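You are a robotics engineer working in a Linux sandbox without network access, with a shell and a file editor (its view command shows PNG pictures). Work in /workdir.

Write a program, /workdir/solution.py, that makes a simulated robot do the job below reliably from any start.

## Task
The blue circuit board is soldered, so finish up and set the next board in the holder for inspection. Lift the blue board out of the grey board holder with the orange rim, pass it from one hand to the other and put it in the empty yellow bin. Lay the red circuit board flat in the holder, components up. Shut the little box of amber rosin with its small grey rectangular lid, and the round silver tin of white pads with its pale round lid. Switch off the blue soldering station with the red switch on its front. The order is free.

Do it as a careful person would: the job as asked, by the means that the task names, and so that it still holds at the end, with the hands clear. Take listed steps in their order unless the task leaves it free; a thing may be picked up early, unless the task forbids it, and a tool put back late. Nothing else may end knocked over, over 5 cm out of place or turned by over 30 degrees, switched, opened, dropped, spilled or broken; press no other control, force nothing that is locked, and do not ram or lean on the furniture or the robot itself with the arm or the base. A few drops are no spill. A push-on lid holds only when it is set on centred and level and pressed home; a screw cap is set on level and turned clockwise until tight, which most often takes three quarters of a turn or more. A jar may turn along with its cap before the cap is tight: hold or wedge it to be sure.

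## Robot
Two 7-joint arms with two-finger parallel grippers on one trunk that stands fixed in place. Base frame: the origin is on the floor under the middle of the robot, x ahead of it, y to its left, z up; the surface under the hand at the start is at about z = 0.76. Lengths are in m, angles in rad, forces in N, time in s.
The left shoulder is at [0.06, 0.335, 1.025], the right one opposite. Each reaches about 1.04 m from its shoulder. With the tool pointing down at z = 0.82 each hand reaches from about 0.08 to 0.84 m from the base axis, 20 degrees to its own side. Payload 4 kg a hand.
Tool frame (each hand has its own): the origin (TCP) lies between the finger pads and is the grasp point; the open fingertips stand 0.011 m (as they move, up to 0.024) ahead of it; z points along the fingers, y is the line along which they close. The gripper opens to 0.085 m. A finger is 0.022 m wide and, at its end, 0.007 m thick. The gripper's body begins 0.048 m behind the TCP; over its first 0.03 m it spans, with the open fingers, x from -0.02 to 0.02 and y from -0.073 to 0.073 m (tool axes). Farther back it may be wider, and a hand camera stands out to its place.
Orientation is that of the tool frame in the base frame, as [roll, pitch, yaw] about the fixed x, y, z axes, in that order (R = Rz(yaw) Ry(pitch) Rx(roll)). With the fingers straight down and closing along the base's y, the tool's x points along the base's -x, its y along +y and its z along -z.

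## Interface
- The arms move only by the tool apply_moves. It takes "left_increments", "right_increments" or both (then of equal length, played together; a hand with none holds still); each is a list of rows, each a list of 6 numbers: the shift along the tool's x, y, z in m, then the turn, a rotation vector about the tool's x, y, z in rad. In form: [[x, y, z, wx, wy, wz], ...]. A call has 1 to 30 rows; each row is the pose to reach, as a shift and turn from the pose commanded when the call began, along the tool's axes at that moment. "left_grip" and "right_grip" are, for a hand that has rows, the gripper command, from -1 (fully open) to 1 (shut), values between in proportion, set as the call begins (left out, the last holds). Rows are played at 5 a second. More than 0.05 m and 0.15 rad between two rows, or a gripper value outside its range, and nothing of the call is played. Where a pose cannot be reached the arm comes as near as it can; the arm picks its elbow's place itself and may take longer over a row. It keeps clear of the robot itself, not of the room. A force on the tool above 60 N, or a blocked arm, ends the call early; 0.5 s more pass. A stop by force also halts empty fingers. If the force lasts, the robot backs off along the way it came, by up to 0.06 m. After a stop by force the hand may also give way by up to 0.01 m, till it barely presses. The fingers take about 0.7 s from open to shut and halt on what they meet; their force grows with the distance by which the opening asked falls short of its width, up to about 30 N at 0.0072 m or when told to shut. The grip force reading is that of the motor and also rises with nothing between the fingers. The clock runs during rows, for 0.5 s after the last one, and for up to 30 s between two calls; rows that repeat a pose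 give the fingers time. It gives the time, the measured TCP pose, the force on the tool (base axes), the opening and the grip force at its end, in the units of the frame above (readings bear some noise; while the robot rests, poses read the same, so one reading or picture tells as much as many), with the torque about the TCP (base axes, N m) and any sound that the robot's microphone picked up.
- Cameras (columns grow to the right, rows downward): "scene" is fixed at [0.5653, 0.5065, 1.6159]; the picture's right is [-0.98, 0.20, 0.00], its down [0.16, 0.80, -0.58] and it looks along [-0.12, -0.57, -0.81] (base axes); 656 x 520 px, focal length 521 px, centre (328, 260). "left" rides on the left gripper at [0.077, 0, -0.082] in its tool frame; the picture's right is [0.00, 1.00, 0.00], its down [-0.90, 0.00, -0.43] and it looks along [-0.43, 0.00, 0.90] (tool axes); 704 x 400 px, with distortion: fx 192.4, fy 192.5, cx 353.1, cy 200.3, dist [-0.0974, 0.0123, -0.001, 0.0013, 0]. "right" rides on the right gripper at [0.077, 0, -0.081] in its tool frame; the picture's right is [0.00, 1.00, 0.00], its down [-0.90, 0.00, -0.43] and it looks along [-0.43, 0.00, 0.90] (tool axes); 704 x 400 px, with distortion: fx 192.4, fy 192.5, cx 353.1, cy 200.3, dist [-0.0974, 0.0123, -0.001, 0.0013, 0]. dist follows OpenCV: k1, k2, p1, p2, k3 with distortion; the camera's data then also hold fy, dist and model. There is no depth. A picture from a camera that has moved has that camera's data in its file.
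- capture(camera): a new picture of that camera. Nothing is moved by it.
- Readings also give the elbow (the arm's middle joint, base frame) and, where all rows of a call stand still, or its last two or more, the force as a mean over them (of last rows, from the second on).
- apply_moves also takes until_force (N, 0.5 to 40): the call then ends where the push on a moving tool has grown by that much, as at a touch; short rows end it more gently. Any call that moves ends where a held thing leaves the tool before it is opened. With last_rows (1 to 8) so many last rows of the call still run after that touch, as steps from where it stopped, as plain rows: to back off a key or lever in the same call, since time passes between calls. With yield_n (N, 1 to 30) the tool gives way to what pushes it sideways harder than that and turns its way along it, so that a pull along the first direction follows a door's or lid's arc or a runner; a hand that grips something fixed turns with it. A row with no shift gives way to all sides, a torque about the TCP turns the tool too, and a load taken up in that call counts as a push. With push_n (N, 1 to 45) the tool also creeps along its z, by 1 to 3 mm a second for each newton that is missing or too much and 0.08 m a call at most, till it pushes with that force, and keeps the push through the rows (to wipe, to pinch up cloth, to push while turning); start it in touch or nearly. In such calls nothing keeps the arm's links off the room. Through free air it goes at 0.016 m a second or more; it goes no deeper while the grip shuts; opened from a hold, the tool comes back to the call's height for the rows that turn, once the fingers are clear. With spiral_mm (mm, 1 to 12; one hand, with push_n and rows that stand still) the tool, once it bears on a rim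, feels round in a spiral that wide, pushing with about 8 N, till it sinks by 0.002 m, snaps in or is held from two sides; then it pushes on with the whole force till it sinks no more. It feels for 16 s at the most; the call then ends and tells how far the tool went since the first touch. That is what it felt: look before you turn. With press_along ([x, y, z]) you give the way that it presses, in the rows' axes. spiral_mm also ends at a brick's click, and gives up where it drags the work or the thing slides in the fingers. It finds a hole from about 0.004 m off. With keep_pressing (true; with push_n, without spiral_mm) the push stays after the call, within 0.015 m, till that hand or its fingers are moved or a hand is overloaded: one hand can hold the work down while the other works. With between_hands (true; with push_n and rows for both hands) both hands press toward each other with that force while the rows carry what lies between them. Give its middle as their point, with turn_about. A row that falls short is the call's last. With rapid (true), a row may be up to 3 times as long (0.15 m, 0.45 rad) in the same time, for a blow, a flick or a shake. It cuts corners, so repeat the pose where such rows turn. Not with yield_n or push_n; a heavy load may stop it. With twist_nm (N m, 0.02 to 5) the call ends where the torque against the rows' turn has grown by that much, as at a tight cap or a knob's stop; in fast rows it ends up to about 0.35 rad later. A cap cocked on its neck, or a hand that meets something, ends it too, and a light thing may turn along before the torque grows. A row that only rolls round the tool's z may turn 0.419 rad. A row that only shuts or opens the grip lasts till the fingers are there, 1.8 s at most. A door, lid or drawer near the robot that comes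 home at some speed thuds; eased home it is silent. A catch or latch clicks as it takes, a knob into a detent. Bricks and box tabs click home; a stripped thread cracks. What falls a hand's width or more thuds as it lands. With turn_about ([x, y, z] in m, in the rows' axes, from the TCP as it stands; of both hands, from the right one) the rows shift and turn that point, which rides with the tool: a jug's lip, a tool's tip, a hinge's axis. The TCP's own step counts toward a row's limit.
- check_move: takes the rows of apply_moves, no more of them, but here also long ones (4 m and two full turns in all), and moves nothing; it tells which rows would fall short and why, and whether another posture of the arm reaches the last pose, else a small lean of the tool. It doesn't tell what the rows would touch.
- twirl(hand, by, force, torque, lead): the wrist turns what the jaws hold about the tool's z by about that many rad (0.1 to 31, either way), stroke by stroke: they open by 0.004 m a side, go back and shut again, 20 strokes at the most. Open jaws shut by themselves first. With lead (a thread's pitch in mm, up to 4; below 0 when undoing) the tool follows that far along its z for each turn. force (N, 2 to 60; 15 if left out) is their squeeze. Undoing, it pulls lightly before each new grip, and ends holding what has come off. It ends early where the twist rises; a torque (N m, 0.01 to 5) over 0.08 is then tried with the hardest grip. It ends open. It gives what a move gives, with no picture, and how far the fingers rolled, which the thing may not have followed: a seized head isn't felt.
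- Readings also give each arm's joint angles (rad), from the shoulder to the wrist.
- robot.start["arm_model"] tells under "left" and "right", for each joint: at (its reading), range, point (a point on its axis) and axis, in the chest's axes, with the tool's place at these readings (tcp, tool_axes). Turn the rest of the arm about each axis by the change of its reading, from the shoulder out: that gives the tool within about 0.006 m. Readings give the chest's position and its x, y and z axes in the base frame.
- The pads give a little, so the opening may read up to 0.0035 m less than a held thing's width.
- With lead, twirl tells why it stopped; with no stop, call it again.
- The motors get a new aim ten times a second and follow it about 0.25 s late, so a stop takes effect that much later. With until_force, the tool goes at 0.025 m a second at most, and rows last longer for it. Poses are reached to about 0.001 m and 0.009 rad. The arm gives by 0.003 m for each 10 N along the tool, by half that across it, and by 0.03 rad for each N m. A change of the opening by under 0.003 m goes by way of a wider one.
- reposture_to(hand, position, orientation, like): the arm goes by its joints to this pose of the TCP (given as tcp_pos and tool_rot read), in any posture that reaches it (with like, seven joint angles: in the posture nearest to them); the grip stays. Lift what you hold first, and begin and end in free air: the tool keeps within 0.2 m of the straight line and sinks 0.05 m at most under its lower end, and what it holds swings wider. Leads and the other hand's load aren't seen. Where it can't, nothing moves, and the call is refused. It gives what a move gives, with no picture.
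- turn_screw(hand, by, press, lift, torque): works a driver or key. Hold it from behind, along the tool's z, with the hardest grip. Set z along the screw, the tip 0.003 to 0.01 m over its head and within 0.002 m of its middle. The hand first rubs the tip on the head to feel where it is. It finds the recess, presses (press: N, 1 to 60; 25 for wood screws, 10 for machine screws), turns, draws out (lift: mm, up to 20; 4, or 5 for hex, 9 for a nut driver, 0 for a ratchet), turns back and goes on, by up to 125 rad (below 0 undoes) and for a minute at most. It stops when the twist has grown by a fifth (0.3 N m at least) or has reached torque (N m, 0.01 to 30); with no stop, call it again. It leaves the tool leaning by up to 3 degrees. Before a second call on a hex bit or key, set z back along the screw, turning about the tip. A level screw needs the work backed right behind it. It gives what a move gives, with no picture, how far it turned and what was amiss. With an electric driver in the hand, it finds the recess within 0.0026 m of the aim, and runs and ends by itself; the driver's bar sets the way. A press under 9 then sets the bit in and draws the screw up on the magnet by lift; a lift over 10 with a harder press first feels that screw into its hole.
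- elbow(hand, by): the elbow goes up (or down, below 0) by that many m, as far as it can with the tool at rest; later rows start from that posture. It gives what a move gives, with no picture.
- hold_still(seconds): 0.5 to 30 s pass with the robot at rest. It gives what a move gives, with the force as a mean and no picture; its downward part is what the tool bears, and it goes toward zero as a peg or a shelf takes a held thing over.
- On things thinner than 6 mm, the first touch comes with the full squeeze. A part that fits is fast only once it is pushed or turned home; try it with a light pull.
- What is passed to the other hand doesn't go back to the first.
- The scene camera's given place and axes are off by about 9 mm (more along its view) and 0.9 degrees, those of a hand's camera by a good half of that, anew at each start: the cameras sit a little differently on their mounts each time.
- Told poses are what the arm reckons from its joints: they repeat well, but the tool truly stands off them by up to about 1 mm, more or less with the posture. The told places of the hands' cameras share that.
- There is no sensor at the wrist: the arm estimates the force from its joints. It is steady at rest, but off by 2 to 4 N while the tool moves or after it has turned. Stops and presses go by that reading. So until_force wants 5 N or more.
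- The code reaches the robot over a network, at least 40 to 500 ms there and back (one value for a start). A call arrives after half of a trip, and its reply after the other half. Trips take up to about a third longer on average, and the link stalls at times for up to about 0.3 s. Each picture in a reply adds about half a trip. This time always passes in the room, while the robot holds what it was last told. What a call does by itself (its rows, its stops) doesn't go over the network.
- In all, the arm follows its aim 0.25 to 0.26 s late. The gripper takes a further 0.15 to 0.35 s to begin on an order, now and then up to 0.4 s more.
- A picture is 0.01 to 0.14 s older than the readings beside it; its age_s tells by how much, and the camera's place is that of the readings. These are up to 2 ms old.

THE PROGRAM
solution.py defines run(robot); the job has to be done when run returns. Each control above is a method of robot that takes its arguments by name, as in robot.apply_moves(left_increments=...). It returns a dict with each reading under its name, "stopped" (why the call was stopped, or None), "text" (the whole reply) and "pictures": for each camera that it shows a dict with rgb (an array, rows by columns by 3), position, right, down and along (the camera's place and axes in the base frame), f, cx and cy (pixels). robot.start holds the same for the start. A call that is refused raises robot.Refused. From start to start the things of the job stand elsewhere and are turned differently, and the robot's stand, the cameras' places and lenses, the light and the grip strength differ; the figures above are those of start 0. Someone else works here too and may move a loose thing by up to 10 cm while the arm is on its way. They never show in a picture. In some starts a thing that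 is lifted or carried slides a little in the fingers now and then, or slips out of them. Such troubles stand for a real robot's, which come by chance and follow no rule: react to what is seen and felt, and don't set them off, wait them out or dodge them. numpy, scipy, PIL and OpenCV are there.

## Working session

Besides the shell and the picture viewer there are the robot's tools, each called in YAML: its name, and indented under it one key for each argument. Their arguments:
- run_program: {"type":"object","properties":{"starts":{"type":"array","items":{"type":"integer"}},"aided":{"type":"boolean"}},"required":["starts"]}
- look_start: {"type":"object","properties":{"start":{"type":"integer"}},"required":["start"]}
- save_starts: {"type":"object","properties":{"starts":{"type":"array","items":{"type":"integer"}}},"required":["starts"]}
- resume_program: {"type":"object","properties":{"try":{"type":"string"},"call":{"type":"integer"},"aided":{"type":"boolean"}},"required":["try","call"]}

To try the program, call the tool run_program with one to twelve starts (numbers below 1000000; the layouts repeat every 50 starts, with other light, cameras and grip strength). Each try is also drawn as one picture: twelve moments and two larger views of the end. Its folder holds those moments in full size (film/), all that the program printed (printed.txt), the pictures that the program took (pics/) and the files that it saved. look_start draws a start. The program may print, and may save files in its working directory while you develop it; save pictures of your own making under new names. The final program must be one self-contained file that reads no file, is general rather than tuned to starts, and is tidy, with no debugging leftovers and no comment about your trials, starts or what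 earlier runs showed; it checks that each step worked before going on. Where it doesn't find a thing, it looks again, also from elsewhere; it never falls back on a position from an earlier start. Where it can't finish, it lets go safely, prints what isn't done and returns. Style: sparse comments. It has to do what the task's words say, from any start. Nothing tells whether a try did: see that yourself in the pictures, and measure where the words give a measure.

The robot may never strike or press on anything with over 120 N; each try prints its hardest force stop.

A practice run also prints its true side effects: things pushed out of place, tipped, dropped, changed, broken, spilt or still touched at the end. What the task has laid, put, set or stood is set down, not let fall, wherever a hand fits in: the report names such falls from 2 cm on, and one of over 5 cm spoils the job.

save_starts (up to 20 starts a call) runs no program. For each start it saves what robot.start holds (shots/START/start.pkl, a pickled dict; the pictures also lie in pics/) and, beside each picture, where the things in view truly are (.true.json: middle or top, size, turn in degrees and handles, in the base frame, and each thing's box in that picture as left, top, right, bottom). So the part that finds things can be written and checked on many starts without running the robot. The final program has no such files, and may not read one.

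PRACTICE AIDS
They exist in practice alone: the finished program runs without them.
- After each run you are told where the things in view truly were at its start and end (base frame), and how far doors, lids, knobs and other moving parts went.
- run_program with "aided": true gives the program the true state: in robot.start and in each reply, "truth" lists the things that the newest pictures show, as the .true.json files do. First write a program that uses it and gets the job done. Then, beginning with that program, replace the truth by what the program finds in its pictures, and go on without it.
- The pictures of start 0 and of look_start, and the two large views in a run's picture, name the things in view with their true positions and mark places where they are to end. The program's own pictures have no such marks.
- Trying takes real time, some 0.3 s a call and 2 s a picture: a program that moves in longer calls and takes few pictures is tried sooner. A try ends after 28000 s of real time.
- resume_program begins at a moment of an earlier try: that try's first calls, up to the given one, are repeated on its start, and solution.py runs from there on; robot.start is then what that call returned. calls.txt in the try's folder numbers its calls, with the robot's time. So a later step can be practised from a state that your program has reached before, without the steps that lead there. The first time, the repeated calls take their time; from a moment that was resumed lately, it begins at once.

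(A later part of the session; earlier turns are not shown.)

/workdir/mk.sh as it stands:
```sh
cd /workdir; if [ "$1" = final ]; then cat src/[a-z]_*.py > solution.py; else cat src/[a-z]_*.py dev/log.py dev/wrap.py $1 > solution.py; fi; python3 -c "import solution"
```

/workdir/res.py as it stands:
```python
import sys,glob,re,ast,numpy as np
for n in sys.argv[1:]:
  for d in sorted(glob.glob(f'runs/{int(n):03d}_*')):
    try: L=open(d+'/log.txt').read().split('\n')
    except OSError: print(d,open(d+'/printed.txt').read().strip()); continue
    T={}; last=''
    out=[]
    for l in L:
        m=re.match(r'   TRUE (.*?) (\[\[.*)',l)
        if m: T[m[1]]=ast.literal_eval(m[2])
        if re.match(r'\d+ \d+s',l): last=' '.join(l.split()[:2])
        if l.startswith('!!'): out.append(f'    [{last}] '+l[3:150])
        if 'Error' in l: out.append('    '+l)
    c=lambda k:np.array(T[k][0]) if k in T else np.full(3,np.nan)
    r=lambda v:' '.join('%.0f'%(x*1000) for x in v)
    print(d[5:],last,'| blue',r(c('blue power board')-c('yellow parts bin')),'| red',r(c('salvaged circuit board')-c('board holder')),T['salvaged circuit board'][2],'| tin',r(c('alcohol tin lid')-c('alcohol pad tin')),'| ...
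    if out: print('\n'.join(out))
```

run_program:
  starts: [159,209,104,106,108,113,118,120,129,135]
  aided: true

```text
start 159: the program ran to its end; ended at 1210 s after 579 calls; force stops 0; side effects: none; picture: runs/040_start159/film.png
truly, at the start (base frame, m): blue power board middle [0.53, 0.12, 0.779], turned -90.0 degrees; yellow parts bin middle [0.34, 0.255, 0.79], turned 98.0 degrees; salvaged circuit board middle [0.392, 0.002, 0.765], turned -30.0 degrees; board holder bed top [0.53, 0.12, 0.774], turned -90.0 degrees; rosin box middle [0.847, -0.298, 0.766], turned -97.0 degrees; alcohol pad tin middle [0.385, 0.093, 0.771], turned -75.0 degrees; soldering station switch middle [0.693, 0.134, 0.803], turned to 12.0 degrees (shut -12.0, open 12.0); drive caddy middle [0.417, -0.244, 0.785], turned -96.0 degrees; laptop fan wheel middle [0.299, -0.204, 0.785], turned to 0.0 degrees (shut 0.0, open 360.0); card reader middle [0.476, -0.14, 0.764], turned 77.0 degrees; battery lock slider middle [0.259, -0.181, 0.791], slid to 0.0 (shut 0.0, open 0.003); rosin box lid middle [0.54, -0.23, 0.762], turned -90.0 degrees; memory module middle [0.304, -0.341, 0.786], turned -96.0 degrees; ashtray collar middle [0.67, -0.311, 0.847], turned -102.0 degrees; laptop middle [0.333, -0.334, 0.78], turned -96.0 degrees; memory module middle [0.294, -0.34, 0.782], turned -96.0 degrees
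truly, at the end (base frame, m): blue power board middle [0.338, 0.257, 0.769], turned 100.0 degrees; yellow parts bin middle [0.34, 0.255, 0.79], turned 98.0 degrees; salvaged circuit board middle [0.53, 0.12, 0.779], turned -90.0 degrees; board holder bed top [0.53, 0.12, 0.774], turned -90.0 degrees; rosin box middle [0.647, -0.206, 0.766], turned -90.0 degrees; alcohol pad tin middle [0.385, 0.094, 0.771], turned -75.0 degrees; soldering station switch middle [0.693, 0.134, 0.801], turned to -12.0 degrees (shut -12.0, open 12.0); solder reel middle [0.4, 0.514, 0.793], turned -90.0 degrees; laptop middle [0.333, -0.334, 0.78], turned -96.0 degrees; mouse main button middle [0.492, -0.449, 0.779], slid to -0.0 (shut 0.0, open 0.001); memory module middle [0.304, -0.341, 0.786], turned -96.0 degrees; memory module middle [0.294, -0.34, 0.782], turned -96.0 degrees; computer mouse middle [0.499, -0.478, 0.774], turned -102.0 degrees; mouse menu button middle [0.517, -0.454, 0.779], slid to -0.0 (shut 0.0, open 0.001); laptop lid middle [0.334, -0.334, 0.764], turned to -0.0 degrees (shut 0.0, open 130.0); blue memory bundle middle [0.506, -0.588, 0.785], turned -114.0 degrees
truly, parts that move: soldering station switch turns from -12 (shut) to 12 (open) degrees: 12 at the start, -12 to 12 on the way, -12 at the end; laptop fan wheel turns from 0 (shut) to 360 (open) degrees: 0 at the start, 0 to 0 on the way, 0 at the end; battery lock slider slides from 0 (shut) to 3 (open) mm: 0 at the start, 0 to 0 on the way, 0 at the end; laptop lid turns from 0 (shut) to 130 (open) degrees: -0 at the start, -0 to -0 on the way, -0 at the end; mouse main button slides from 0 (shut) to 1 (open) mm: -0 at the start, -0 to -0 on the way, -0 at the end; mouse menu button slides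 from 0 (shut) to 1 (open) mm: -0 at the start, -0 to -0 on the way, -0 at the end; pad minus key slides from 0 (shut) to 3 (open) mm: -0 at the start, -0 to -0 on the way, -0 at the end; pad plus key slides from 0 (shut) to 3 (open) mm: -0 at the start, -0 to -0 on the way, -0 at the end

start 209: the program ran to its end; ended at 1208 s after 593 calls; force stops 0; side effects: none; picture: runs/040_start209/film.png
truly, at the start (base frame, m): blue power board middle [0.53, 0.12, 0.779], turned -90.0 degrees; yellow parts bin middle [0.34, 0.255, 0.79], turned 98.0 degrees; salvaged circuit board middle [0.392, 0.002, 0.765], turned -30.0 degrees; board holder bed top [0.53, 0.12, 0.774], turned -90.0 degrees; rosin box middle [0.847, -0.298, 0.766], turned -97.0 degrees; alcohol pad tin middle [0.385, 0.093, 0.771], turned -75.0 degrees; soldering station switch middle [0.693, 0.134, 0.803], turned to 12.0 degrees (shut -12.0, open 12.0); soldering iron middle [0.656, 0.29, 0.803], turned -90.0 degrees; iron cord middle [0.57, 0.245, 0.771]; card reader middle [0.476, -0.14, 0.764], turned 77.0 degrees; rechargeable cell middle [0.528, 0.331, 0.767], turned -113.0 degrees; drive caddy middle [0.417, -0.244, 0.785], turned -96.0 degrees; rechargeable cell middle [0.516, 0.364, 0.767], turned -82.0 degrees; board holder middle [0.53, 0.12, 0.77], turned -90.0 degrees; laptop fan wheel middle [0.299, -0.204, 0.785], turned to 0.0 degrees (shut 0.0, open 360.0); paste spreader middle [0.61, 0.18, 0.764], turned -82.0 degrees
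truly, at the end (base frame, m): blue power board middle [0.339, 0.257, 0.769], turned 99.0 degrees; yellow parts bin middle [0.34, 0.255, 0.79], turned 98.0 degrees; salvaged circuit board middle [0.53, 0.12, 0.779], turned -90.0 degrees; board holder bed top [0.53, 0.12, 0.774], turned -90.0 degrees; rosin box middle [0.66, -0.209, 0.766], turned 0.0 degrees; alcohol pad tin middle [0.385, 0.093, 0.771], turned -75.0 degrees; soldering station switch middle [0.693, 0.134, 0.801], turned to -12.0 degrees (shut -12.0, open 12.0); solder reel middle [0.4, 0.514, 0.793], turned -90.0 degrees; laptop middle [0.333, -0.334, 0.78], turned -96.0 degrees; mouse main button middle [0.492, -0.449, 0.779], slid to -0.0 (shut 0.0, open 0.001); memory module middle [0.304, -0.341, 0.786], turned -96.0 degrees; memory module middle [0.294, -0.34, 0.782], turned -96.0 degrees; computer mouse middle [0.499, -0.478, 0.774], turned -102.0 degrees; mouse menu button middle [0.517, -0.454, 0.779], slid to -0.0 (shut 0.0, open 0.001); laptop lid middle [0.334, -0.334, 0.764], turned to -0.0 degrees (shut 0.0, open 130.0); blue memory bundle middle [0.506, -0.588, 0.785], turned -114.0 degrees
truly, parts that move: soldering station switch turns from -12 (shut) to 12 (open) degrees: 12 at the start, -12 to 12 on the way, -12 at the end; laptop fan wheel turns from 0 (shut) to 360 (open) degrees: 0 at the start, 0 to 0 on the way, 0 at the end; battery lock slider slides from 0 (shut) to 3 (open) mm: 0 at the start, 0 to 0 on the way, 0 at the end; laptop lid turns from 0 (shut) to 130 (open) degrees: -0 at the start, -0 to -0 on the way, -0 at the end; mouse main button slides from 0 (shut) to 1 (open) mm: -0 at the start, -0 to -0 on the way, -0 at the end; mouse menu button slides from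 0 (shut) to 1 (open) mm: -0 at the start, -0 to -0 on the way, -0 at the end; pad minus key slides from 0 (shut) to 3 (open) mm: -0 at the start, -0 to -0 on the way, -0 at the end; pad plus key slides from 0 (shut) to 3 (open) mm: -0 at the start, -0 to -0 on the way, -0 at the end

start 104: the program ran to its end; ended at 589 s after 315 calls; force stops 0; side effects: none; picture: runs/040_start104/film.png
truly, at the start (base frame, m): blue power board middle [0.58, 0.07, 0.779], turned -90.0 degrees; yellow parts bin middle [0.418, 0.254, 0.79], turned -12.0 degrees; salvaged circuit board middle [0.456, -0.042, 0.765], turned -36.0 degrees; board holder bed top [0.58, 0.07, 0.774], turned -90.0 degrees; rosin box middle [0.665, -0.079, 0.766], turned 38.0 degrees; alcohol pad tin middle [0.323, -0.012, 0.771], turned -21.0 degrees; soldering station switch middle [0.743, 0.084, 0.803], turned to 12.0 degrees (shut -12.0, open 12.0); rechargeable cell middle [0.578, 0.281, 0.767], turned -113.0 degrees; rechargeable cell middle [0.566, 0.314, 0.767], turned -82.0 degrees; soldering iron middle [0.706, 0.24, 0.803], turned -90.0 degrees; laptop fan wheel middle [0.349, -0.254, 0.785], turned to 0.0 degrees (shut 0.0, open 360.0); battery lock slider middle [0.309, -0.231, 0.791], slid to 0.0 (shut 0.0, open 0.003); iron cord middle [0.62, 0.195, 0.771]; drive caddy middle [0.466, -0.294, 0.785], turned -96.0 degrees; hard drive middle [0.568, 0.396, 0.764], turned -11.0 degrees; solder reel middle [0.45, 0.463, 0.793], turned -90.0 degrees
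truly, at the end (base frame, m): blue power board middle [0.435, 0.25, 0.769], turned 170.0 degrees; yellow parts bin middle [0.418, 0.254, 0.79], turned -12.0 degrees; salvaged circuit board middle [0.58, 0.073, 0.779], turned -90.0 degrees; board holder bed top [0.58, 0.07, 0.774], turned -90.0 degrees; rosin box middle [0.667, -0.079, 0.766], turned 38.0 degrees; alcohol pad tin middle [0.323, -0.012, 0.771], turned -21.0 degrees; soldering station switch middle [0.743, 0.084, 0.801], turned to -12.0 degrees (shut -12.0, open 12.0); memory module middle [0.354, -0.391, 0.786], turned -96.0 degrees; laptop middle [0.383, -0.384, 0.78], turned -96.0 degrees; memory module middle [0.344, -0.39, 0.782], turned -96.0 degrees; solder reel middle [0.45, 0.463, 0.793], turned -90.0 degrees; pad plus key middle [0.37, 0.55, 0.778], slid to -0.0 (shut 0.0, open 0.003); pad minus key middle [0.399, 0.55, 0.778], slid to -0.0 (shut 0.0, open 0.003); pad enter key middle [0.332, 0.55, 0.777], slid to -0.0 (shut 0.0, open 0.003); pad six key middle [0.361, 0.569, 0.777], slid to -0.0 (shut 0.0, open 0.003); pad nine key middle [0.38, 0.569, 0.778], slid to -0.0 (shut 0.0, open 0.003)
truly, parts that move: soldering station switch turns from -12 (shut) to 12 (open) degrees: 12 at the start, -12 to 12 on the way, -12 at the end; laptop fan wheel turns from 0 (shut) to 360 (open) degrees: 0 at the start, 0 to 0 on the way, 0 at the end; battery lock slider slides from 0 (shut) to 3 (open) mm: 0 at the start, 0 to 0 on the way, 0 at the end; laptop lid turns from 0 (shut) to 130 (open) degrees: -0 at the start, -0 to -0 on the way, -0 at the end; mouse main button slides from 0 (shut) to 1 (open) mm: -0 at the start, -0 to -0 on the way, -0 at the end; mouse wheel turns from 0 (shut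) to 360 (open) degrees: 0 at the start, 0 to 0 on the way, 0 at the end; pad minus key slides from 0 (shut) to 3 (open) mm: -0 at the start, -0 to -0 on the way, -0 at the end; pad plus key slides from 0 (shut) to 3 (open) mm: -0 at the start, -0 to -0 on the way, -0 at the end

start 106: the program ran to its end; ended at 560 s after 346 calls; force stops 0; side effects: none; picture: runs/040_start106/film.png
truly, at the start (base frame, m): blue power board middle [0.58, 0.07, 0.779], turned -90.0 degrees; yellow parts bin middle [0.391, 0.297, 0.79], turned -74.0 degrees; salvaged circuit board middle [0.397, -0.024, 0.765], turned -66.0 degrees; board holder bed top [0.58, 0.07, 0.774], turned -90.0 degrees; rosin box middle [0.637, -0.407, 0.766], turned -22.0 degrees; alcohol pad tin middle [0.45, 0.108, 0.771], turned 77.0 degrees; soldering station switch middle [0.743, 0.084, 0.803], turned to 12.0 degrees (shut -12.0, open 12.0); laptop fan wheel middle [0.349, -0.254, 0.785], turned to 0.0 degrees (shut 0.0, open 360.0); battery lock slider middle [0.309, -0.231, 0.791], slid to 0.0 (shut 0.0, open 0.003); drive caddy middle [0.467, -0.294, 0.785], turned -96.0 degrees; card reader middle [0.526, -0.19, 0.764], turned 77.0 degrees; memory module middle [0.354, -0.391, 0.786], turned -96.0 degrees; memory module middle [0.344, -0.39, 0.782], turned -96.0 degrees; laptop middle [0.383, -0.384, 0.78], turned -96.0 degrees; laptop lid middle [0.384, -0.384, 0.764], turned to -0.0 degrees (shut 0.0, open 130.0); rosin box lid middle [0.59, -0.28, 0.762], turned -90.0 degrees
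truly, at the end (base frame, m): blue power board middle [0.39, 0.299, 0.769], turned 107.0 degrees; yellow parts bin middle [0.391, 0.297, 0.79], turned -74.0 degrees; salvaged circuit board middle [0.58, 0.069, 0.779], turned -90.0 degrees; board holder bed top [0.58, 0.07, 0.774], turned -90.0 degrees; rosin box middle [0.639, -0.406, 0.766], turned -22.0 degrees; alcohol pad tin middle [0.45, 0.108, 0.771], turned 77.0 degrees; soldering station switch middle [0.743, 0.084, 0.801], turned to -12.0 degrees (shut -12.0, open 12.0); memory module middle [0.354, -0.391, 0.786], turned -96.0 degrees; laptop middle [0.383, -0.384, 0.78], turned -96.0 degrees; memory module middle [0.344, -0.39, 0.782], turned -96.0 degrees; solder reel middle [0.45, 0.464, 0.793], turned -90.0 degrees; pad plus key middle [0.37, 0.55, 0.778], slid to -0.0 (shut 0.0, open 0.003); pad minus key middle [0.399, 0.55, 0.778], slid to -0.0 (shut 0.0, open 0.003); pad enter key middle [0.332, 0.55, 0.777], slid to -0.0 (shut 0.0, open 0.003); pad six key middle [0.36, 0.569, 0.777], slid to -0.0 (shut 0.0, open 0.003); pad nine key middle [0.38, 0.569, 0.778], slid to -0.0 (shut 0.0, open 0.003)
truly, parts that move: soldering station switch turns from -12 (shut) to 12 (open) degrees: 12 at the start, -12 to 12 on the way, -12 at the end; laptop fan wheel turns from 0 (shut) to 360 (open) degrees: 0 at the start, 0 to 0 on the way, 0 at the end; battery lock slider slides from 0 (shut) to 3 (open) mm: 0 at the start, 0 to 0 on the way, 0 at the end; laptop lid turns from 0 (shut) to 130 (open) degrees: -0 at the start, -0 to -0 on the way, -0 at the end; mouse main button slides from 0 (shut) to 1 (open) mm: -0 at the start, -0 to -0 on the way, -0 at the end; mouse wheel turns from 0 (shut)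 to 360 (open) degrees: 0 at the start, 0 to 0 on the way, 0 at the end; mouse menu button slides from 0 (shut) to 1 (open) mm: -0 at the start, -0 to -0 on the way, -0 at the end; pad minus key slides from 0 (shut) to 3 (open) mm: -0 at the start, -0 to -0 on the way, -0 at the end

start 108: the program ran to its end; ended at 539 s after 359 calls; force stops 0; side effects: none; picture: runs/040_start108/film.png
truly, at the start (base frame, m): blue power board middle [0.58, 0.12, 0.779], turned -90.0 degrees; yellow parts bin middle [0.339, 0.321, 0.79], turned 98.0 degrees; salvaged circuit board middle [0.361, -0.034, 0.765], turned 164.0 degrees; board holder bed top [0.58, 0.12, 0.774], turned -90.0 degrees; rosin box middle [0.553, -0.182, 0.766], turned -70.0 degrees; alcohol pad tin middle [0.313, 0.2, 0.771], turned -174.0 degrees; rechargeable cell middle [0.566, 0.364, 0.767], turned -82.0 degrees; rechargeable cell middle [0.578, 0.331, 0.767], turned -113.0 degrees; solder reel middle [0.45, 0.514, 0.793], turned -90.0 degrees; hard drive middle [0.568, 0.446, 0.764], turned -11.0 degrees; soldering iron middle [0.706, 0.29, 0.803], turned -90.0 degrees; iron cord middle [0.62, 0.245, 0.771]; brass wool middle [0.69, 0.363, 0.779], slid to -0.0 (shut 0.0, open 0.011); brass wool tip cleaner middle [0.69, 0.363, 0.773], turned -90.0 degrees; cell charger middle [0.68, 0.44, 0.776], turned -90.0 degrees; hard drive middle [0.576, 0.547, 0.764], turned 11.0 degrees
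truly, at the end (base frame, m): blue power board middle [0.338, 0.323, 0.769], turned 99.0 degrees; yellow parts bin middle [0.339, 0.321, 0.79], turned 98.0 degrees; salvaged circuit board middle [0.58, 0.12, 0.779], turned -90.0 degrees; board holder bed top [0.58, 0.12, 0.774], turned -90.0 degrees; rosin box middle [0.555, -0.182, 0.766], turned -70.0 degrees; alcohol pad tin middle [0.378, 0.188, 0.771], turned -174.0 degrees; soldering station switch middle [0.743, 0.134, 0.801], turned to -12.0 degrees (shut -12.0, open 12.0); solder reel middle [0.45, 0.514, 0.793], turned -90.0 degrees; memory module middle [0.354, -0.341, 0.786], turned -96.0 degrees; laptop middle [0.383, -0.334, 0.78], turned -96.0 degrees; memory module middle [0.344, -0.34, 0.782], turned -96.0 degrees; pad plus key middle [0.37, 0.6, 0.778], slid to -0.0 (shut 0.0, open 0.003); pad minus key middle [0.399, 0.6, 0.778], slid to -0.0 (shut 0.0, open 0.003); pad enter key middle [0.332, 0.6, 0.777], slid to -0.0 (shut 0.0, open 0.003); laptop lid middle [0.384, -0.334, 0.764], turned to -0.0 degrees (shut 0.0, open 130.0); mouse main button middle [0.542, -0.449, 0.779], slid to -0.0 (shut 0.0, open 0.001)
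truly, parts that move: brass wool slides from 0 (shut) to 11 (open) mm: -0 at the start, -0 to -0 on the way, -0 at the end; battery lock slider slides from 0 (shut) to 3 (open) mm: 0 at the start, 0 to 0 on the way, 0 at the end; laptop fan wheel turns from 0 (shut) to 360 (open) degrees: 0 at the start, 0 to 0 on the way, 0 at the end; laptop lid turns from 0 (shut) to 130 (open) degrees: -0 at the start, -0 to -0 on the way, -0 at the end; mouse main button slides from 0 (shut) to 1 (open) mm: -0 at the start, -0 to -0 on the way, -0 at the end; mouse wheel turns from 0 (shut) to 360 (open) degrees: 0 at the start, 0 to 0 on the way, 0 at the end; mouse menu button slides from 0 (shut) to 1 (open) mm: -0 at the start, -0 to -0 on the way, -0 at the end; pad plus key slides from 0 (shut) to 3 (open) mm: -0 at the start, -0 to -0 on the way, -0 at the end

start 113: the program ran to its end; ended at 563 s after 321 calls; force stops 0; side effects: none; picture: runs/040_start113/film.png
truly, at the start (base frame, m): blue power board middle [0.58, 0.17, 0.779], turned -90.0 degrees; yellow parts bin middle [0.326, 0.339, 0.79], turned 70.0 degrees; salvaged circuit board middle [0.332, 0.01, 0.765], turned -20.0 degrees; board holder bed top [0.58, 0.17, 0.774], turned -90.0 degrees; rosin box middle [0.592, -0.325, 0.766], turned -159.0 degrees; alcohol pad tin middle [0.49, 0.318, 0.771], turned -132.0 degrees; soldering station switch middle [0.743, 0.184, 0.803], turned to 12.0 degrees (shut -12.0, open 12.0); iron cord middle [0.62, 0.295, 0.771]; board holder middle [0.58, 0.17, 0.77], turned -90.0 degrees; rechargeable cell middle [0.578, 0.381, 0.767], turned -113.0 degrees; soldering iron middle [0.706, 0.34, 0.803], turned -90.0 degrees; dust brush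 middle [0.524, 0.108, 0.765], turned 90.0 degrees; rechargeable cell middle [0.566, 0.414, 0.767], turned -82.0 degrees; drive caddy middle [0.466, -0.194, 0.785], turned -96.0 degrees; laptop fan wheel middle [0.349, -0.154, 0.785], turned to 0.0 degrees (shut 0.0, open 360.0); alcohol tin lid middle [0.32, 0.17, 0.761], turned -90.0 degrees
truly, at the end (base frame, m): blue power board middle [0.327, 0.34, 0.769], turned 70.0 degrees; yellow parts bin middle [0.326, 0.339, 0.79], turned 70.0 degrees; salvaged circuit board middle [0.58, 0.17, 0.779], turned 90.0 degrees; board holder bed top [0.58, 0.17, 0.774], turned -90.0 degrees; rosin box middle [0.594, -0.325, 0.766], turned -159.0 degrees; alcohol pad tin middle [0.49, 0.318, 0.771], turned -132.0 degrees; soldering station switch middle [0.743, 0.184, 0.801], turned to -12.0 degrees (shut -12.0, open 12.0); solder reel middle [0.45, 0.563, 0.793], turned -90.0 degrees; laptop middle [0.383, -0.284, 0.78], turned -96.0 degrees; memory module middle [0.354, -0.291, 0.786], turned -96.0 degrees; memory module middle [0.344, -0.29, 0.782], turned -96.0 degrees; mouse main button middle [0.542, -0.399, 0.779], slid to -0.0 (shut 0.0, open 0.001); computer mouse middle [0.549, -0.428, 0.774], turned -102.0 degrees; pad plus key middle [0.37, 0.65, 0.778], slid to -0.0 (shut 0.0, open 0.003); mouse wheel middle [0.554, -0.403, 0.776], turned to 0.0 degrees (shut 0.0, open 360.0); pad minus key middle [0.399, 0.65, 0.778], slid to -0.0 (shut 0.0, open 0.003)
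truly, parts that move: soldering station switch turns from -12 (shut) to 12 (open) degrees: 12 at the start, -12 to 12 on the way, -12 at the end; laptop fan wheel turns from 0 (shut) to 360 (open) degrees: 0 at the start, 0 to 0 on the way, 0 at the end; battery lock slider slides from 0 (shut) to 3 (open) mm: 0 at the start, 0 to 0 on the way, 0 at the end; laptop lid turns from 0 (shut) to 130 (open) degrees: -0 at the start, -0 to -0 on the way, -0 at the end; mouse main button slides from 0 (shut) to 1 (open) mm: -0 at the start, -0 to -0 on the way, -0 at the end; mouse wheel turns from 0 (shut) to 360 (open) degrees: 0 at the start, 0 to 0 on the way, 0 at the end; mouse menu button slides from 0 (shut) to 1 (open) mm: -0 at the start, -0 to -0 on the way, -0 at the end; pad plus key slides from 0 (shut) to 3 (open) mm: -0 at the start, -0 to -0 on the way, -0 at the end

start 118: the program ran to its end; ended at 589 s after 321 calls; force stops 0; side effects: none; picture: runs/040_start118/film.png
truly, at the start (base frame, m): blue power board middle [0.58, 0.12, 0.779], turned -90.0 degrees; yellow parts bin middle [0.318, 0.438, 0.79], turned -167.0 degrees; salvaged circuit board middle [0.313, 0.041, 0.765], turned -31.0 degrees; board holder bed top [0.58, 0.12, 0.774], turned -90.0 degrees; rosin box middle [0.602, -0.107, 0.766], turned -60.0 degrees; alcohol pad tin middle [0.349, 0.274, 0.771], turned 102.0 degrees; soldering station switch middle [0.743, 0.134, 0.803], turned to 12.0 degrees (shut -12.0, open 12.0); rechargeable cell middle [0.578, 0.331, 0.767], turned -113.0 degrees; rechargeable cell middle [0.566, 0.364, 0.767], turned -82.0 degrees; iron cord middle [0.62, 0.245, 0.771]; soldering iron middle [0.706, 0.29, 0.803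], turned -90.0 degrees; battery lock slider middle [0.309, -0.181, 0.791], slid to 0.0 (shut 0.0, open 0.003); solder reel middle [0.45, 0.513, 0.793], turned -90.0 degrees; laptop fan wheel middle [0.349, -0.204, 0.785], turned to 0.0 degrees (shut 0.0, open 360.0); board holder middle [0.58, 0.12, 0.77], turned -90.0 degrees; hard drive middle [0.568, 0.446, 0.764], turned -11.0 degrees
truly, at the end (base frame, m): blue power board middle [0.322, 0.438, 0.769], turned -4.0 degrees; yellow parts bin middle [0.318, 0.438, 0.79], turned -167.0 degrees; salvaged circuit board middle [0.58, 0.12, 0.779], turned -90.0 degrees; board holder bed top [0.58, 0.12, 0.774], turned -90.0 degrees; rosin box middle [0.604, -0.106, 0.766], turned -60.0 degrees; alcohol pad tin middle [0.349, 0.274, 0.771], turned 102.0 degrees; soldering station switch middle [0.743, 0.134, 0.801], turned to -12.0 degrees (shut -12.0, open 12.0); solder reel middle [0.45, 0.513, 0.793], turned -90.0 degrees; memory module middle [0.354, -0.341, 0.786], turned -96.0 degrees; laptop middle [0.383, -0.334, 0.78], turned -96.0 degrees; memory module middle [0.344, -0.34, 0.782], turned -96.0 degrees; pad plus key middle [0.37, 0.6, 0.778], slid to -0.0 (shut 0.0, open 0.003); pad minus key middle [0.399, 0.6, 0.778], slid to -0.0 (shut 0.0, open 0.003); pad enter key middle [0.332, 0.6, 0.777], slid to -0.0 (shut 0.0, open 0.003); laptop lid middle [0.384, -0.334, 0.764], turned to -0.0 degrees (shut 0.0, open 130.0); pad six key middle [0.361, 0.619, 0.777], slid to -0.0 (shut 0.0, open 0.003)
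truly, parts that move: soldering station switch turns from -12 (shut) to 12 (open) degrees: 12 at the start, -12 to 12 on the way, -12 at the end; battery lock slider slides from 0 (shut) to 3 (open) mm: 0 at the start, 0 to 0 on the way, 0 at the end; laptop fan wheel turns from 0 (shut) to 360 (open) degrees: 0 at the start, 0 to 0 on the way, 0 at the end; laptop lid turns from 0 (shut) to 130 (open) degrees: -0 at the start, -0 to -0 on the way, -0 at the end; mouse main button slides from 0 (shut) to 1 (open) mm: -0 at the start, -0 to -0 on the way, -0 at the end; mouse menu button slides from 0 (shut) to 1 (open) mm: -0 at the start, -0 to -0 on the way, -0 at the end; pad minus key slides from 0 (shut) to 3 (open) mm: -0 at the start, -0 to -0 on the way, -0 at the end; pad plus key slides from 0 (shut) to 3 (open) mm: -0 at the start, -0 to -0 on the way, -0 at the end

start 120: the program ran to its end; ended at 524 s after 318 calls; force stops 0; side effects: none; picture: runs/040_start120/film.png
truly, at the start (base frame, m): blue power board middle [0.58, 0.12, 0.779], turned -90.0 degrees; yellow parts bin middle [0.406, 0.346, 0.79], turned 90.0 degrees; salvaged circuit board middle [0.46, 0.027, 0.765], turned -85.0 degrees; board holder bed top [0.58, 0.12, 0.774], turned -90.0 degrees; rosin box middle [0.698, -0.018, 0.766], turned -175.0 degrees; alcohol pad tin middle [0.423, 0.149, 0.771], turned 102.0 degrees; soldering station switch middle [0.743, 0.134, 0.803], turned to 12.0 degrees (shut -12.0, open 12.0); rechargeable cell middle [0.578, 0.331, 0.767], turned -113.0 degrees; rechargeable cell middle [0.566, 0.364, 0.767], turned -82.0 degrees; soldering iron middle [0.706, 0.29, 0.803], turned -90.0 degrees; iron cord middle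 [0.62, 0.245, 0.771]; solder reel middle [0.45, 0.514, 0.793], turned -90.0 degrees; hard drive middle [0.568, 0.446, 0.764], turned -11.0 degrees; card reader middle [0.526, -0.14, 0.764], turned 77.0 degrees; board holder middle [0.58, 0.12, 0.77], turned -90.0 degrees; battery lock slider middle [0.309, -0.181, 0.791], slid to 0.0 (shut 0.0, open 0.003)
truly, at the end (base frame, m): blue power board middle [0.406, 0.348, 0.769], turned 92.0 degrees; yellow parts bin middle [0.406, 0.346, 0.79], turned 90.0 degrees; salvaged circuit board middle [0.58, 0.124, 0.779], turned -90.0 degrees; board holder bed top [0.58, 0.12, 0.774], turned -90.0 degrees; rosin box middle [0.701, -0.017, 0.766], turned -175.0 degrees; alcohol pad tin middle [0.423, 0.149, 0.771], turned 102.0 degrees; soldering station switch middle [0.743, 0.134, 0.801], turned to -12.0 degrees (shut -12.0, open 12.0); solder reel middle [0.45, 0.514, 0.793], turned -90.0 degrees; memory module middle [0.354, -0.341, 0.786], turned -96.0 degrees; laptop middle [0.383, -0.334, 0.78], turned -96.0 degrees; memory module middle [0.344, -0.34, 0.782], turned -96.0 degrees; pad plus key middle [0.37, 0.6, 0.778], slid to -0.0 (shut 0.0, open 0.003); pad minus key middle [0.399, 0.6, 0.778], slid to -0.0 (shut 0.0, open 0.003); pad enter key middle [0.332, 0.6, 0.777], slid to -0.0 (shut 0.0, open 0.003); laptop lid middle [0.384, -0.334, 0.764], turned to -0.0 degrees (shut 0.0, open 130.0); pad six key middle [0.36, 0.619, 0.777], slid to -0.0 (shut 0.0, open 0.003)
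truly, parts that move: soldering station switch turns from -12 (shut) to 12 (open) degrees: 12 at the start, -12 to 12 on the way, -12 at the end; battery lock slider slides from 0 (shut) to 3 (open) mm: 0 at the start, 0 to 0 on the way, 0 at the end; laptop fan wheel turns from 0 (shut) to 360 (open) degrees: 0 at the start, 0 to 0 on the way, 0 at the end; laptop lid turns from 0 (shut) to 130 (open) degrees: -0 at the start, -0 to -0 on the way, -0 at the end; mouse main button slides from 0 (shut) to 1 (open) mm: -0 at the start, -0 to -0 on the way, -0 at the end; mouse menu button slides from 0 (shut) to 1 (open) mm: -0 at the start, -0 to -0 on the way, -0 at the end; pad plus key slides from 0 (shut) to 3 (open) mm: -0 at the start, -0 to -0 on the way, -0 at the end; pad minus key slides from 0 (shut) to 3 (open) mm: -0 at the start, -0 to -0 on the way, -0 at the end

start 129: the program ran to its end; ended at 523 s after 308 calls; force stops 0; side effects: none; picture: runs/040_start129/film.png
truly, at the start (base frame, m): blue power board middle [0.53, 0.07, 0.779], turned -90.0 degrees; yellow parts bin middle [0.303, 0.272, 0.79], turned -165.0 degrees; salvaged circuit board middle [0.406, -0.083, 0.765], turned -121.0 degrees; board holder bed top [0.53, 0.07, 0.774], turned -90.0 degrees; rosin box middle [0.611, -0.092, 0.766], turned 0.0 degrees; alcohol pad tin middle [0.393, 0.104, 0.771], turned 100.0 degrees; soldering station switch middle [0.693, 0.084, 0.803], turned to 12.0 degrees (shut -12.0, open 12.0); card reader middle [0.476, -0.19, 0.764], turned 77.0 degrees; screw carton lid middle [0.649, -0.17, 0.777], turned -98.0 degrees; small screw carton middle [0.649, -0.17, 0.768], turned -98.0 degrees; rosin box lid middle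 [0.54, -0.28, 0.762], turned -90.0 degrees; drive caddy middle [0.416, -0.294, 0.785], turned -96.0 degrees; ashtray collar middle [0.67, -0.361, 0.847], turned -102.0 degrees; dust brush middle [0.474, 0.008, 0.765], turned 90.0 degrees; monitor panel middle [0.746, -0.393, 0.95], turned to -0.0 degrees (shut 0.0, open 15.0); cross screwdriver middle [0.633, 0.06, 0.768], turned 82.0 degrees
truly, at the end (base frame, m): blue power board middle [0.306, 0.272, 0.769], turned 15.0 degrees; yellow parts bin middle [0.303, 0.272, 0.79], turned -165.0 degrees; salvaged circuit board middle [0.53, 0.071, 0.779], turned -90.0 degrees; board holder bed top [0.53, 0.07, 0.774], turned -90.0 degrees; rosin box middle [0.612, -0.092, 0.766], turned 1.0 degrees; alcohol pad tin middle [0.393, 0.105, 0.771], turned 100.0 degrees; soldering station switch middle [0.693, 0.084, 0.801], turned to -12.0 degrees (shut -12.0, open 12.0); solder reel middle [0.4, 0.463, 0.793], turned -90.0 degrees; laptop middle [0.333, -0.384, 0.78], turned -96.0 degrees; memory module middle [0.304, -0.391, 0.786], turned -96.0 degrees; memory module middle [0.294, -0.39, 0.782], turned -96.0 degrees; laptop lid middle [0.334, -0.384, 0.764], turned to -0.0 degrees (shut 0.0, open 130.0); mouse main button middle [0.492, -0.499, 0.779], slid to -0.0 (shut 0.0, open 0.001); drive caddy middle [0.416, -0.294, 0.785], turned -96.0 degrees; mouse menu button middle [0.517, -0.504, 0.779], slid to -0.0 (shut 0.0, open 0.001); computer mouse middle [0.499, -0.528, 0.774], turned -102.0 degrees
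truly, parts that move: soldering station switch turns from -12 (shut) to 12 (open) degrees: 12 at the start, -12 to 12 on the way, -12 at the end; monitor panel turns from 0 (shut) to 15 (open) degrees: -0 at the start, -0 to -0 on the way, -0 at the end; laptop fan wheel turns from 0 (shut) to 360 (open) degrees: 0 at the start, 0 to 0 on the way, 0 at the end; laptop lid turns from 0 (shut) to 130 (open) degrees: -0 at the start, -0 to -0 on the way, -0 at the end; mouse main button slides from 0 (shut) to 1 (open) mm: -0 at the start, -0 to -0 on the way, -0 at the end; mouse wheel turns from 0 (shut) to 360 (open) degrees: 0 at the start, 0 to 0 on the way, 0 at the end; mouse menu button slides from 0 (shut) to 1 (open) mm: -0 at the start, -0 to -0 on the way, -0 at the end; pad minus key slides from 0 (shut) to 3 (open) mm: -0 at the start, -0 to -0 on the way, -0 at the end

start 135: the program ran to its end; ended at 512 s after 319 calls; force stops 0; side effects: none; picture: runs/040_start135/film.png
truly, at the start (base frame, m): blue power board middle [0.53, 0.17, 0.779], turned -90.0 degrees; yellow parts bin middle [0.305, 0.376, 0.79], turned -117.0 degrees; salvaged circuit board middle [0.389, 0.11, 0.765], turned -86.0 degrees; board holder bed top [0.53, 0.17, 0.774], turned -90.0 degrees; rosin box middle [0.632, 0.005, 0.766], turned -17.0 degrees; alcohol pad tin middle [0.253, 0.025, 0.771], turned -145.0 degrees; soldering station switch middle [0.693, 0.184, 0.803], turned to 12.0 degrees (shut -12.0, open 12.0); battery lock slider middle [0.259, -0.131, 0.791], slid to 0.0 (shut 0.0, open 0.003); laptop fan wheel middle [0.299, -0.154, 0.785], turned to 0.0 degrees (shut 0.0, open 360.0); card reader middle [0.476, -0.09, 0.764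], turned 77.0 degrees; drive caddy middle [0.416, -0.194, 0.785], turned -96.0 degrees; dust brush middle [0.474, 0.108, 0.765], turned 90.0 degrees; rosin box lid middle [0.54, -0.18, 0.762], turned -90.0 degrees; alcohol tin lid middle [0.27, 0.17, 0.761], turned -90.0 degrees; rechargeable cell middle [0.528, 0.381, 0.767], turned -113.0 degrees; rechargeable cell middle [0.516, 0.414, 0.767], turned -82.0 degrees
truly, at the end (base frame, m): blue power board middle [0.307, 0.377, 0.769], turned 63.0 degrees; yellow parts bin middle [0.305, 0.376, 0.79], turned -117.0 degrees; salvaged circuit board middle [0.53, 0.171, 0.779], turned -90.0 degrees; board holder bed top [0.53, 0.17, 0.774], turned -90.0 degrees; rosin box middle [0.634, 0.006, 0.766], turned -17.0 degrees; alcohol pad tin middle [0.253, 0.025, 0.771], turned -145.0 degrees; soldering station switch middle [0.693, 0.184, 0.801], turned to -12.0 degrees (shut -12.0, open 12.0); solder reel middle [0.4, 0.563, 0.793], turned -90.0 degrees; mouse main button middle [0.492, -0.399, 0.779], slid to -0.0 (shut 0.0, open 0.001); computer mouse middle [0.499, -0.428, 0.774], turned -102.0 degrees; mouse wheel middle [0.504, -0.403, 0.776], turned to 0.0 degrees (shut 0.0, open 360.0); blue memory bundle middle [0.506, -0.539, 0.785], turned -114.0 degrees; mouse menu button middle [0.517, -0.404, 0.779], slid to -0.0 (shut 0.0, open 0.001); laptop middle [0.333, -0.284, 0.78], turned -96.0 degrees; memory module middle [0.304, -0.291, 0.786], turned -96.0 degrees; green memory bundle middle [0.52, -0.515, 0.77], turned -126.0 degrees
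truly, parts that move: soldering station switch turns from -12 (shut) to 12 (open) degrees: 12 at the start, -12 to 12 on the way, -12 at the end; battery lock slider slides from 0 (shut) to 3 (open) mm: 0 at the start, 0 to 0 on the way, 0 at the end; laptop fan wheel turns from 0 (shut) to 360 (open) degrees: 0 at the start, 0 to 0 on the way, 0 at the end; laptop lid turns from 0 (shut) to 130 (open) degrees: -0 at the start, -0 to -0 on the way, -0 at the end; mouse main button slides from 0 (shut) to 1 (open) mm: -0 at the start, -0 to -0 on the way, -0 at the end; mouse menu button slides from 0 (shut) to 1 (open) mm: -0 at the start, -0 to -0 on the way, -0 at the end; caddy screw turns from 0 (shut) to 720 (open) degrees: 0 at the start, 0 to 0 on the way, 0 at the end; monitor panel turns from 0 (shut) to 15 (open) degrees: -0 at the start, -0 to -0 on the way, -0 at the end
```

```bash
cd /workdir && python3 res.py 040 | uniq -f2 | cut -c1-140
```

```text
040_start104 315 589s | blue 17 -4 -21 | red 0 3 9 0 | tin 0 0 14 | rosin 0 0 9 | sw -12.0
040_start106 346 560s | blue -1 2 -21 | red 0 -1 9 0 | tin 0 0 14 | rosin 0 0 9 | sw -12.0
    [233 404s] lay the red board in the holder: the red board is no longer where it was
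040_start108 359 539s | blue -1 2 -21 | red 0 0 9 0 | tin 0 0 14 | rosin 0 0 9 | sw -12.0
    [148 250s] shut the tin: the tin is no longer where it was
    [252 398s] lay the red board in the holder: the left hand was stopped: stopped (left hand): the held thing left the tool; the commanded 
040_start113 321 563s | blue 1 1 -21 | red 0 0 9 0 | tin 0 0 14 | rosin 0 0 9 | sw -12.0
040_start118 321 589s | blue 4 0 -21 | red 0 0 9 0 | tin 0 0 14 | rosin 0 0 9 | sw -12.0
040_start120 318 524s | blue 0 2 -21 | red 0 4 9 0 | tin 0 0 14 | rosin 0 0 9 | sw -12.0
040_start129 308 523s | blue 3 0 -21 | red 0 1 9 0 | tin 0 0 14 | rosin 0 0 9 | sw -12.0
040_start135 319 512s | blue 2 1 -21 | red 0 1 9 0 | tin 0 0 14 | rosin 0 0 9 | sw -12.0
040_start159 579 1210s | blue -2 2 -21 | red 0 0 9 0 | tin 0 0 14 | rosin 0 0 9 | sw -12.0
040_start209 593 1208s | blue -1 2 -21 | red 0 0 9 0 | tin 0 0 14 | rosin 0 0 9 | sw -12.0
```

```bash
cd /workdir && sh mk.sh final && cp -r src /tmp/src_bak9 && wc -l solution.py && grep -n "truth\|open(\|pickle\|print(" solution.py; md5sum solution.py
```

```text
1538 solution.py
1493:    def rosin_in_the_open(self):
1498:        if not self.rosin_in_the_open():
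1502:            if not self.rosin_in_the_open():
1517:                print(f"{task}: {setback}")
1520:        print("NOT DONE:", task)
a9affb723637e73720b85ada86e99940  solution.py
```

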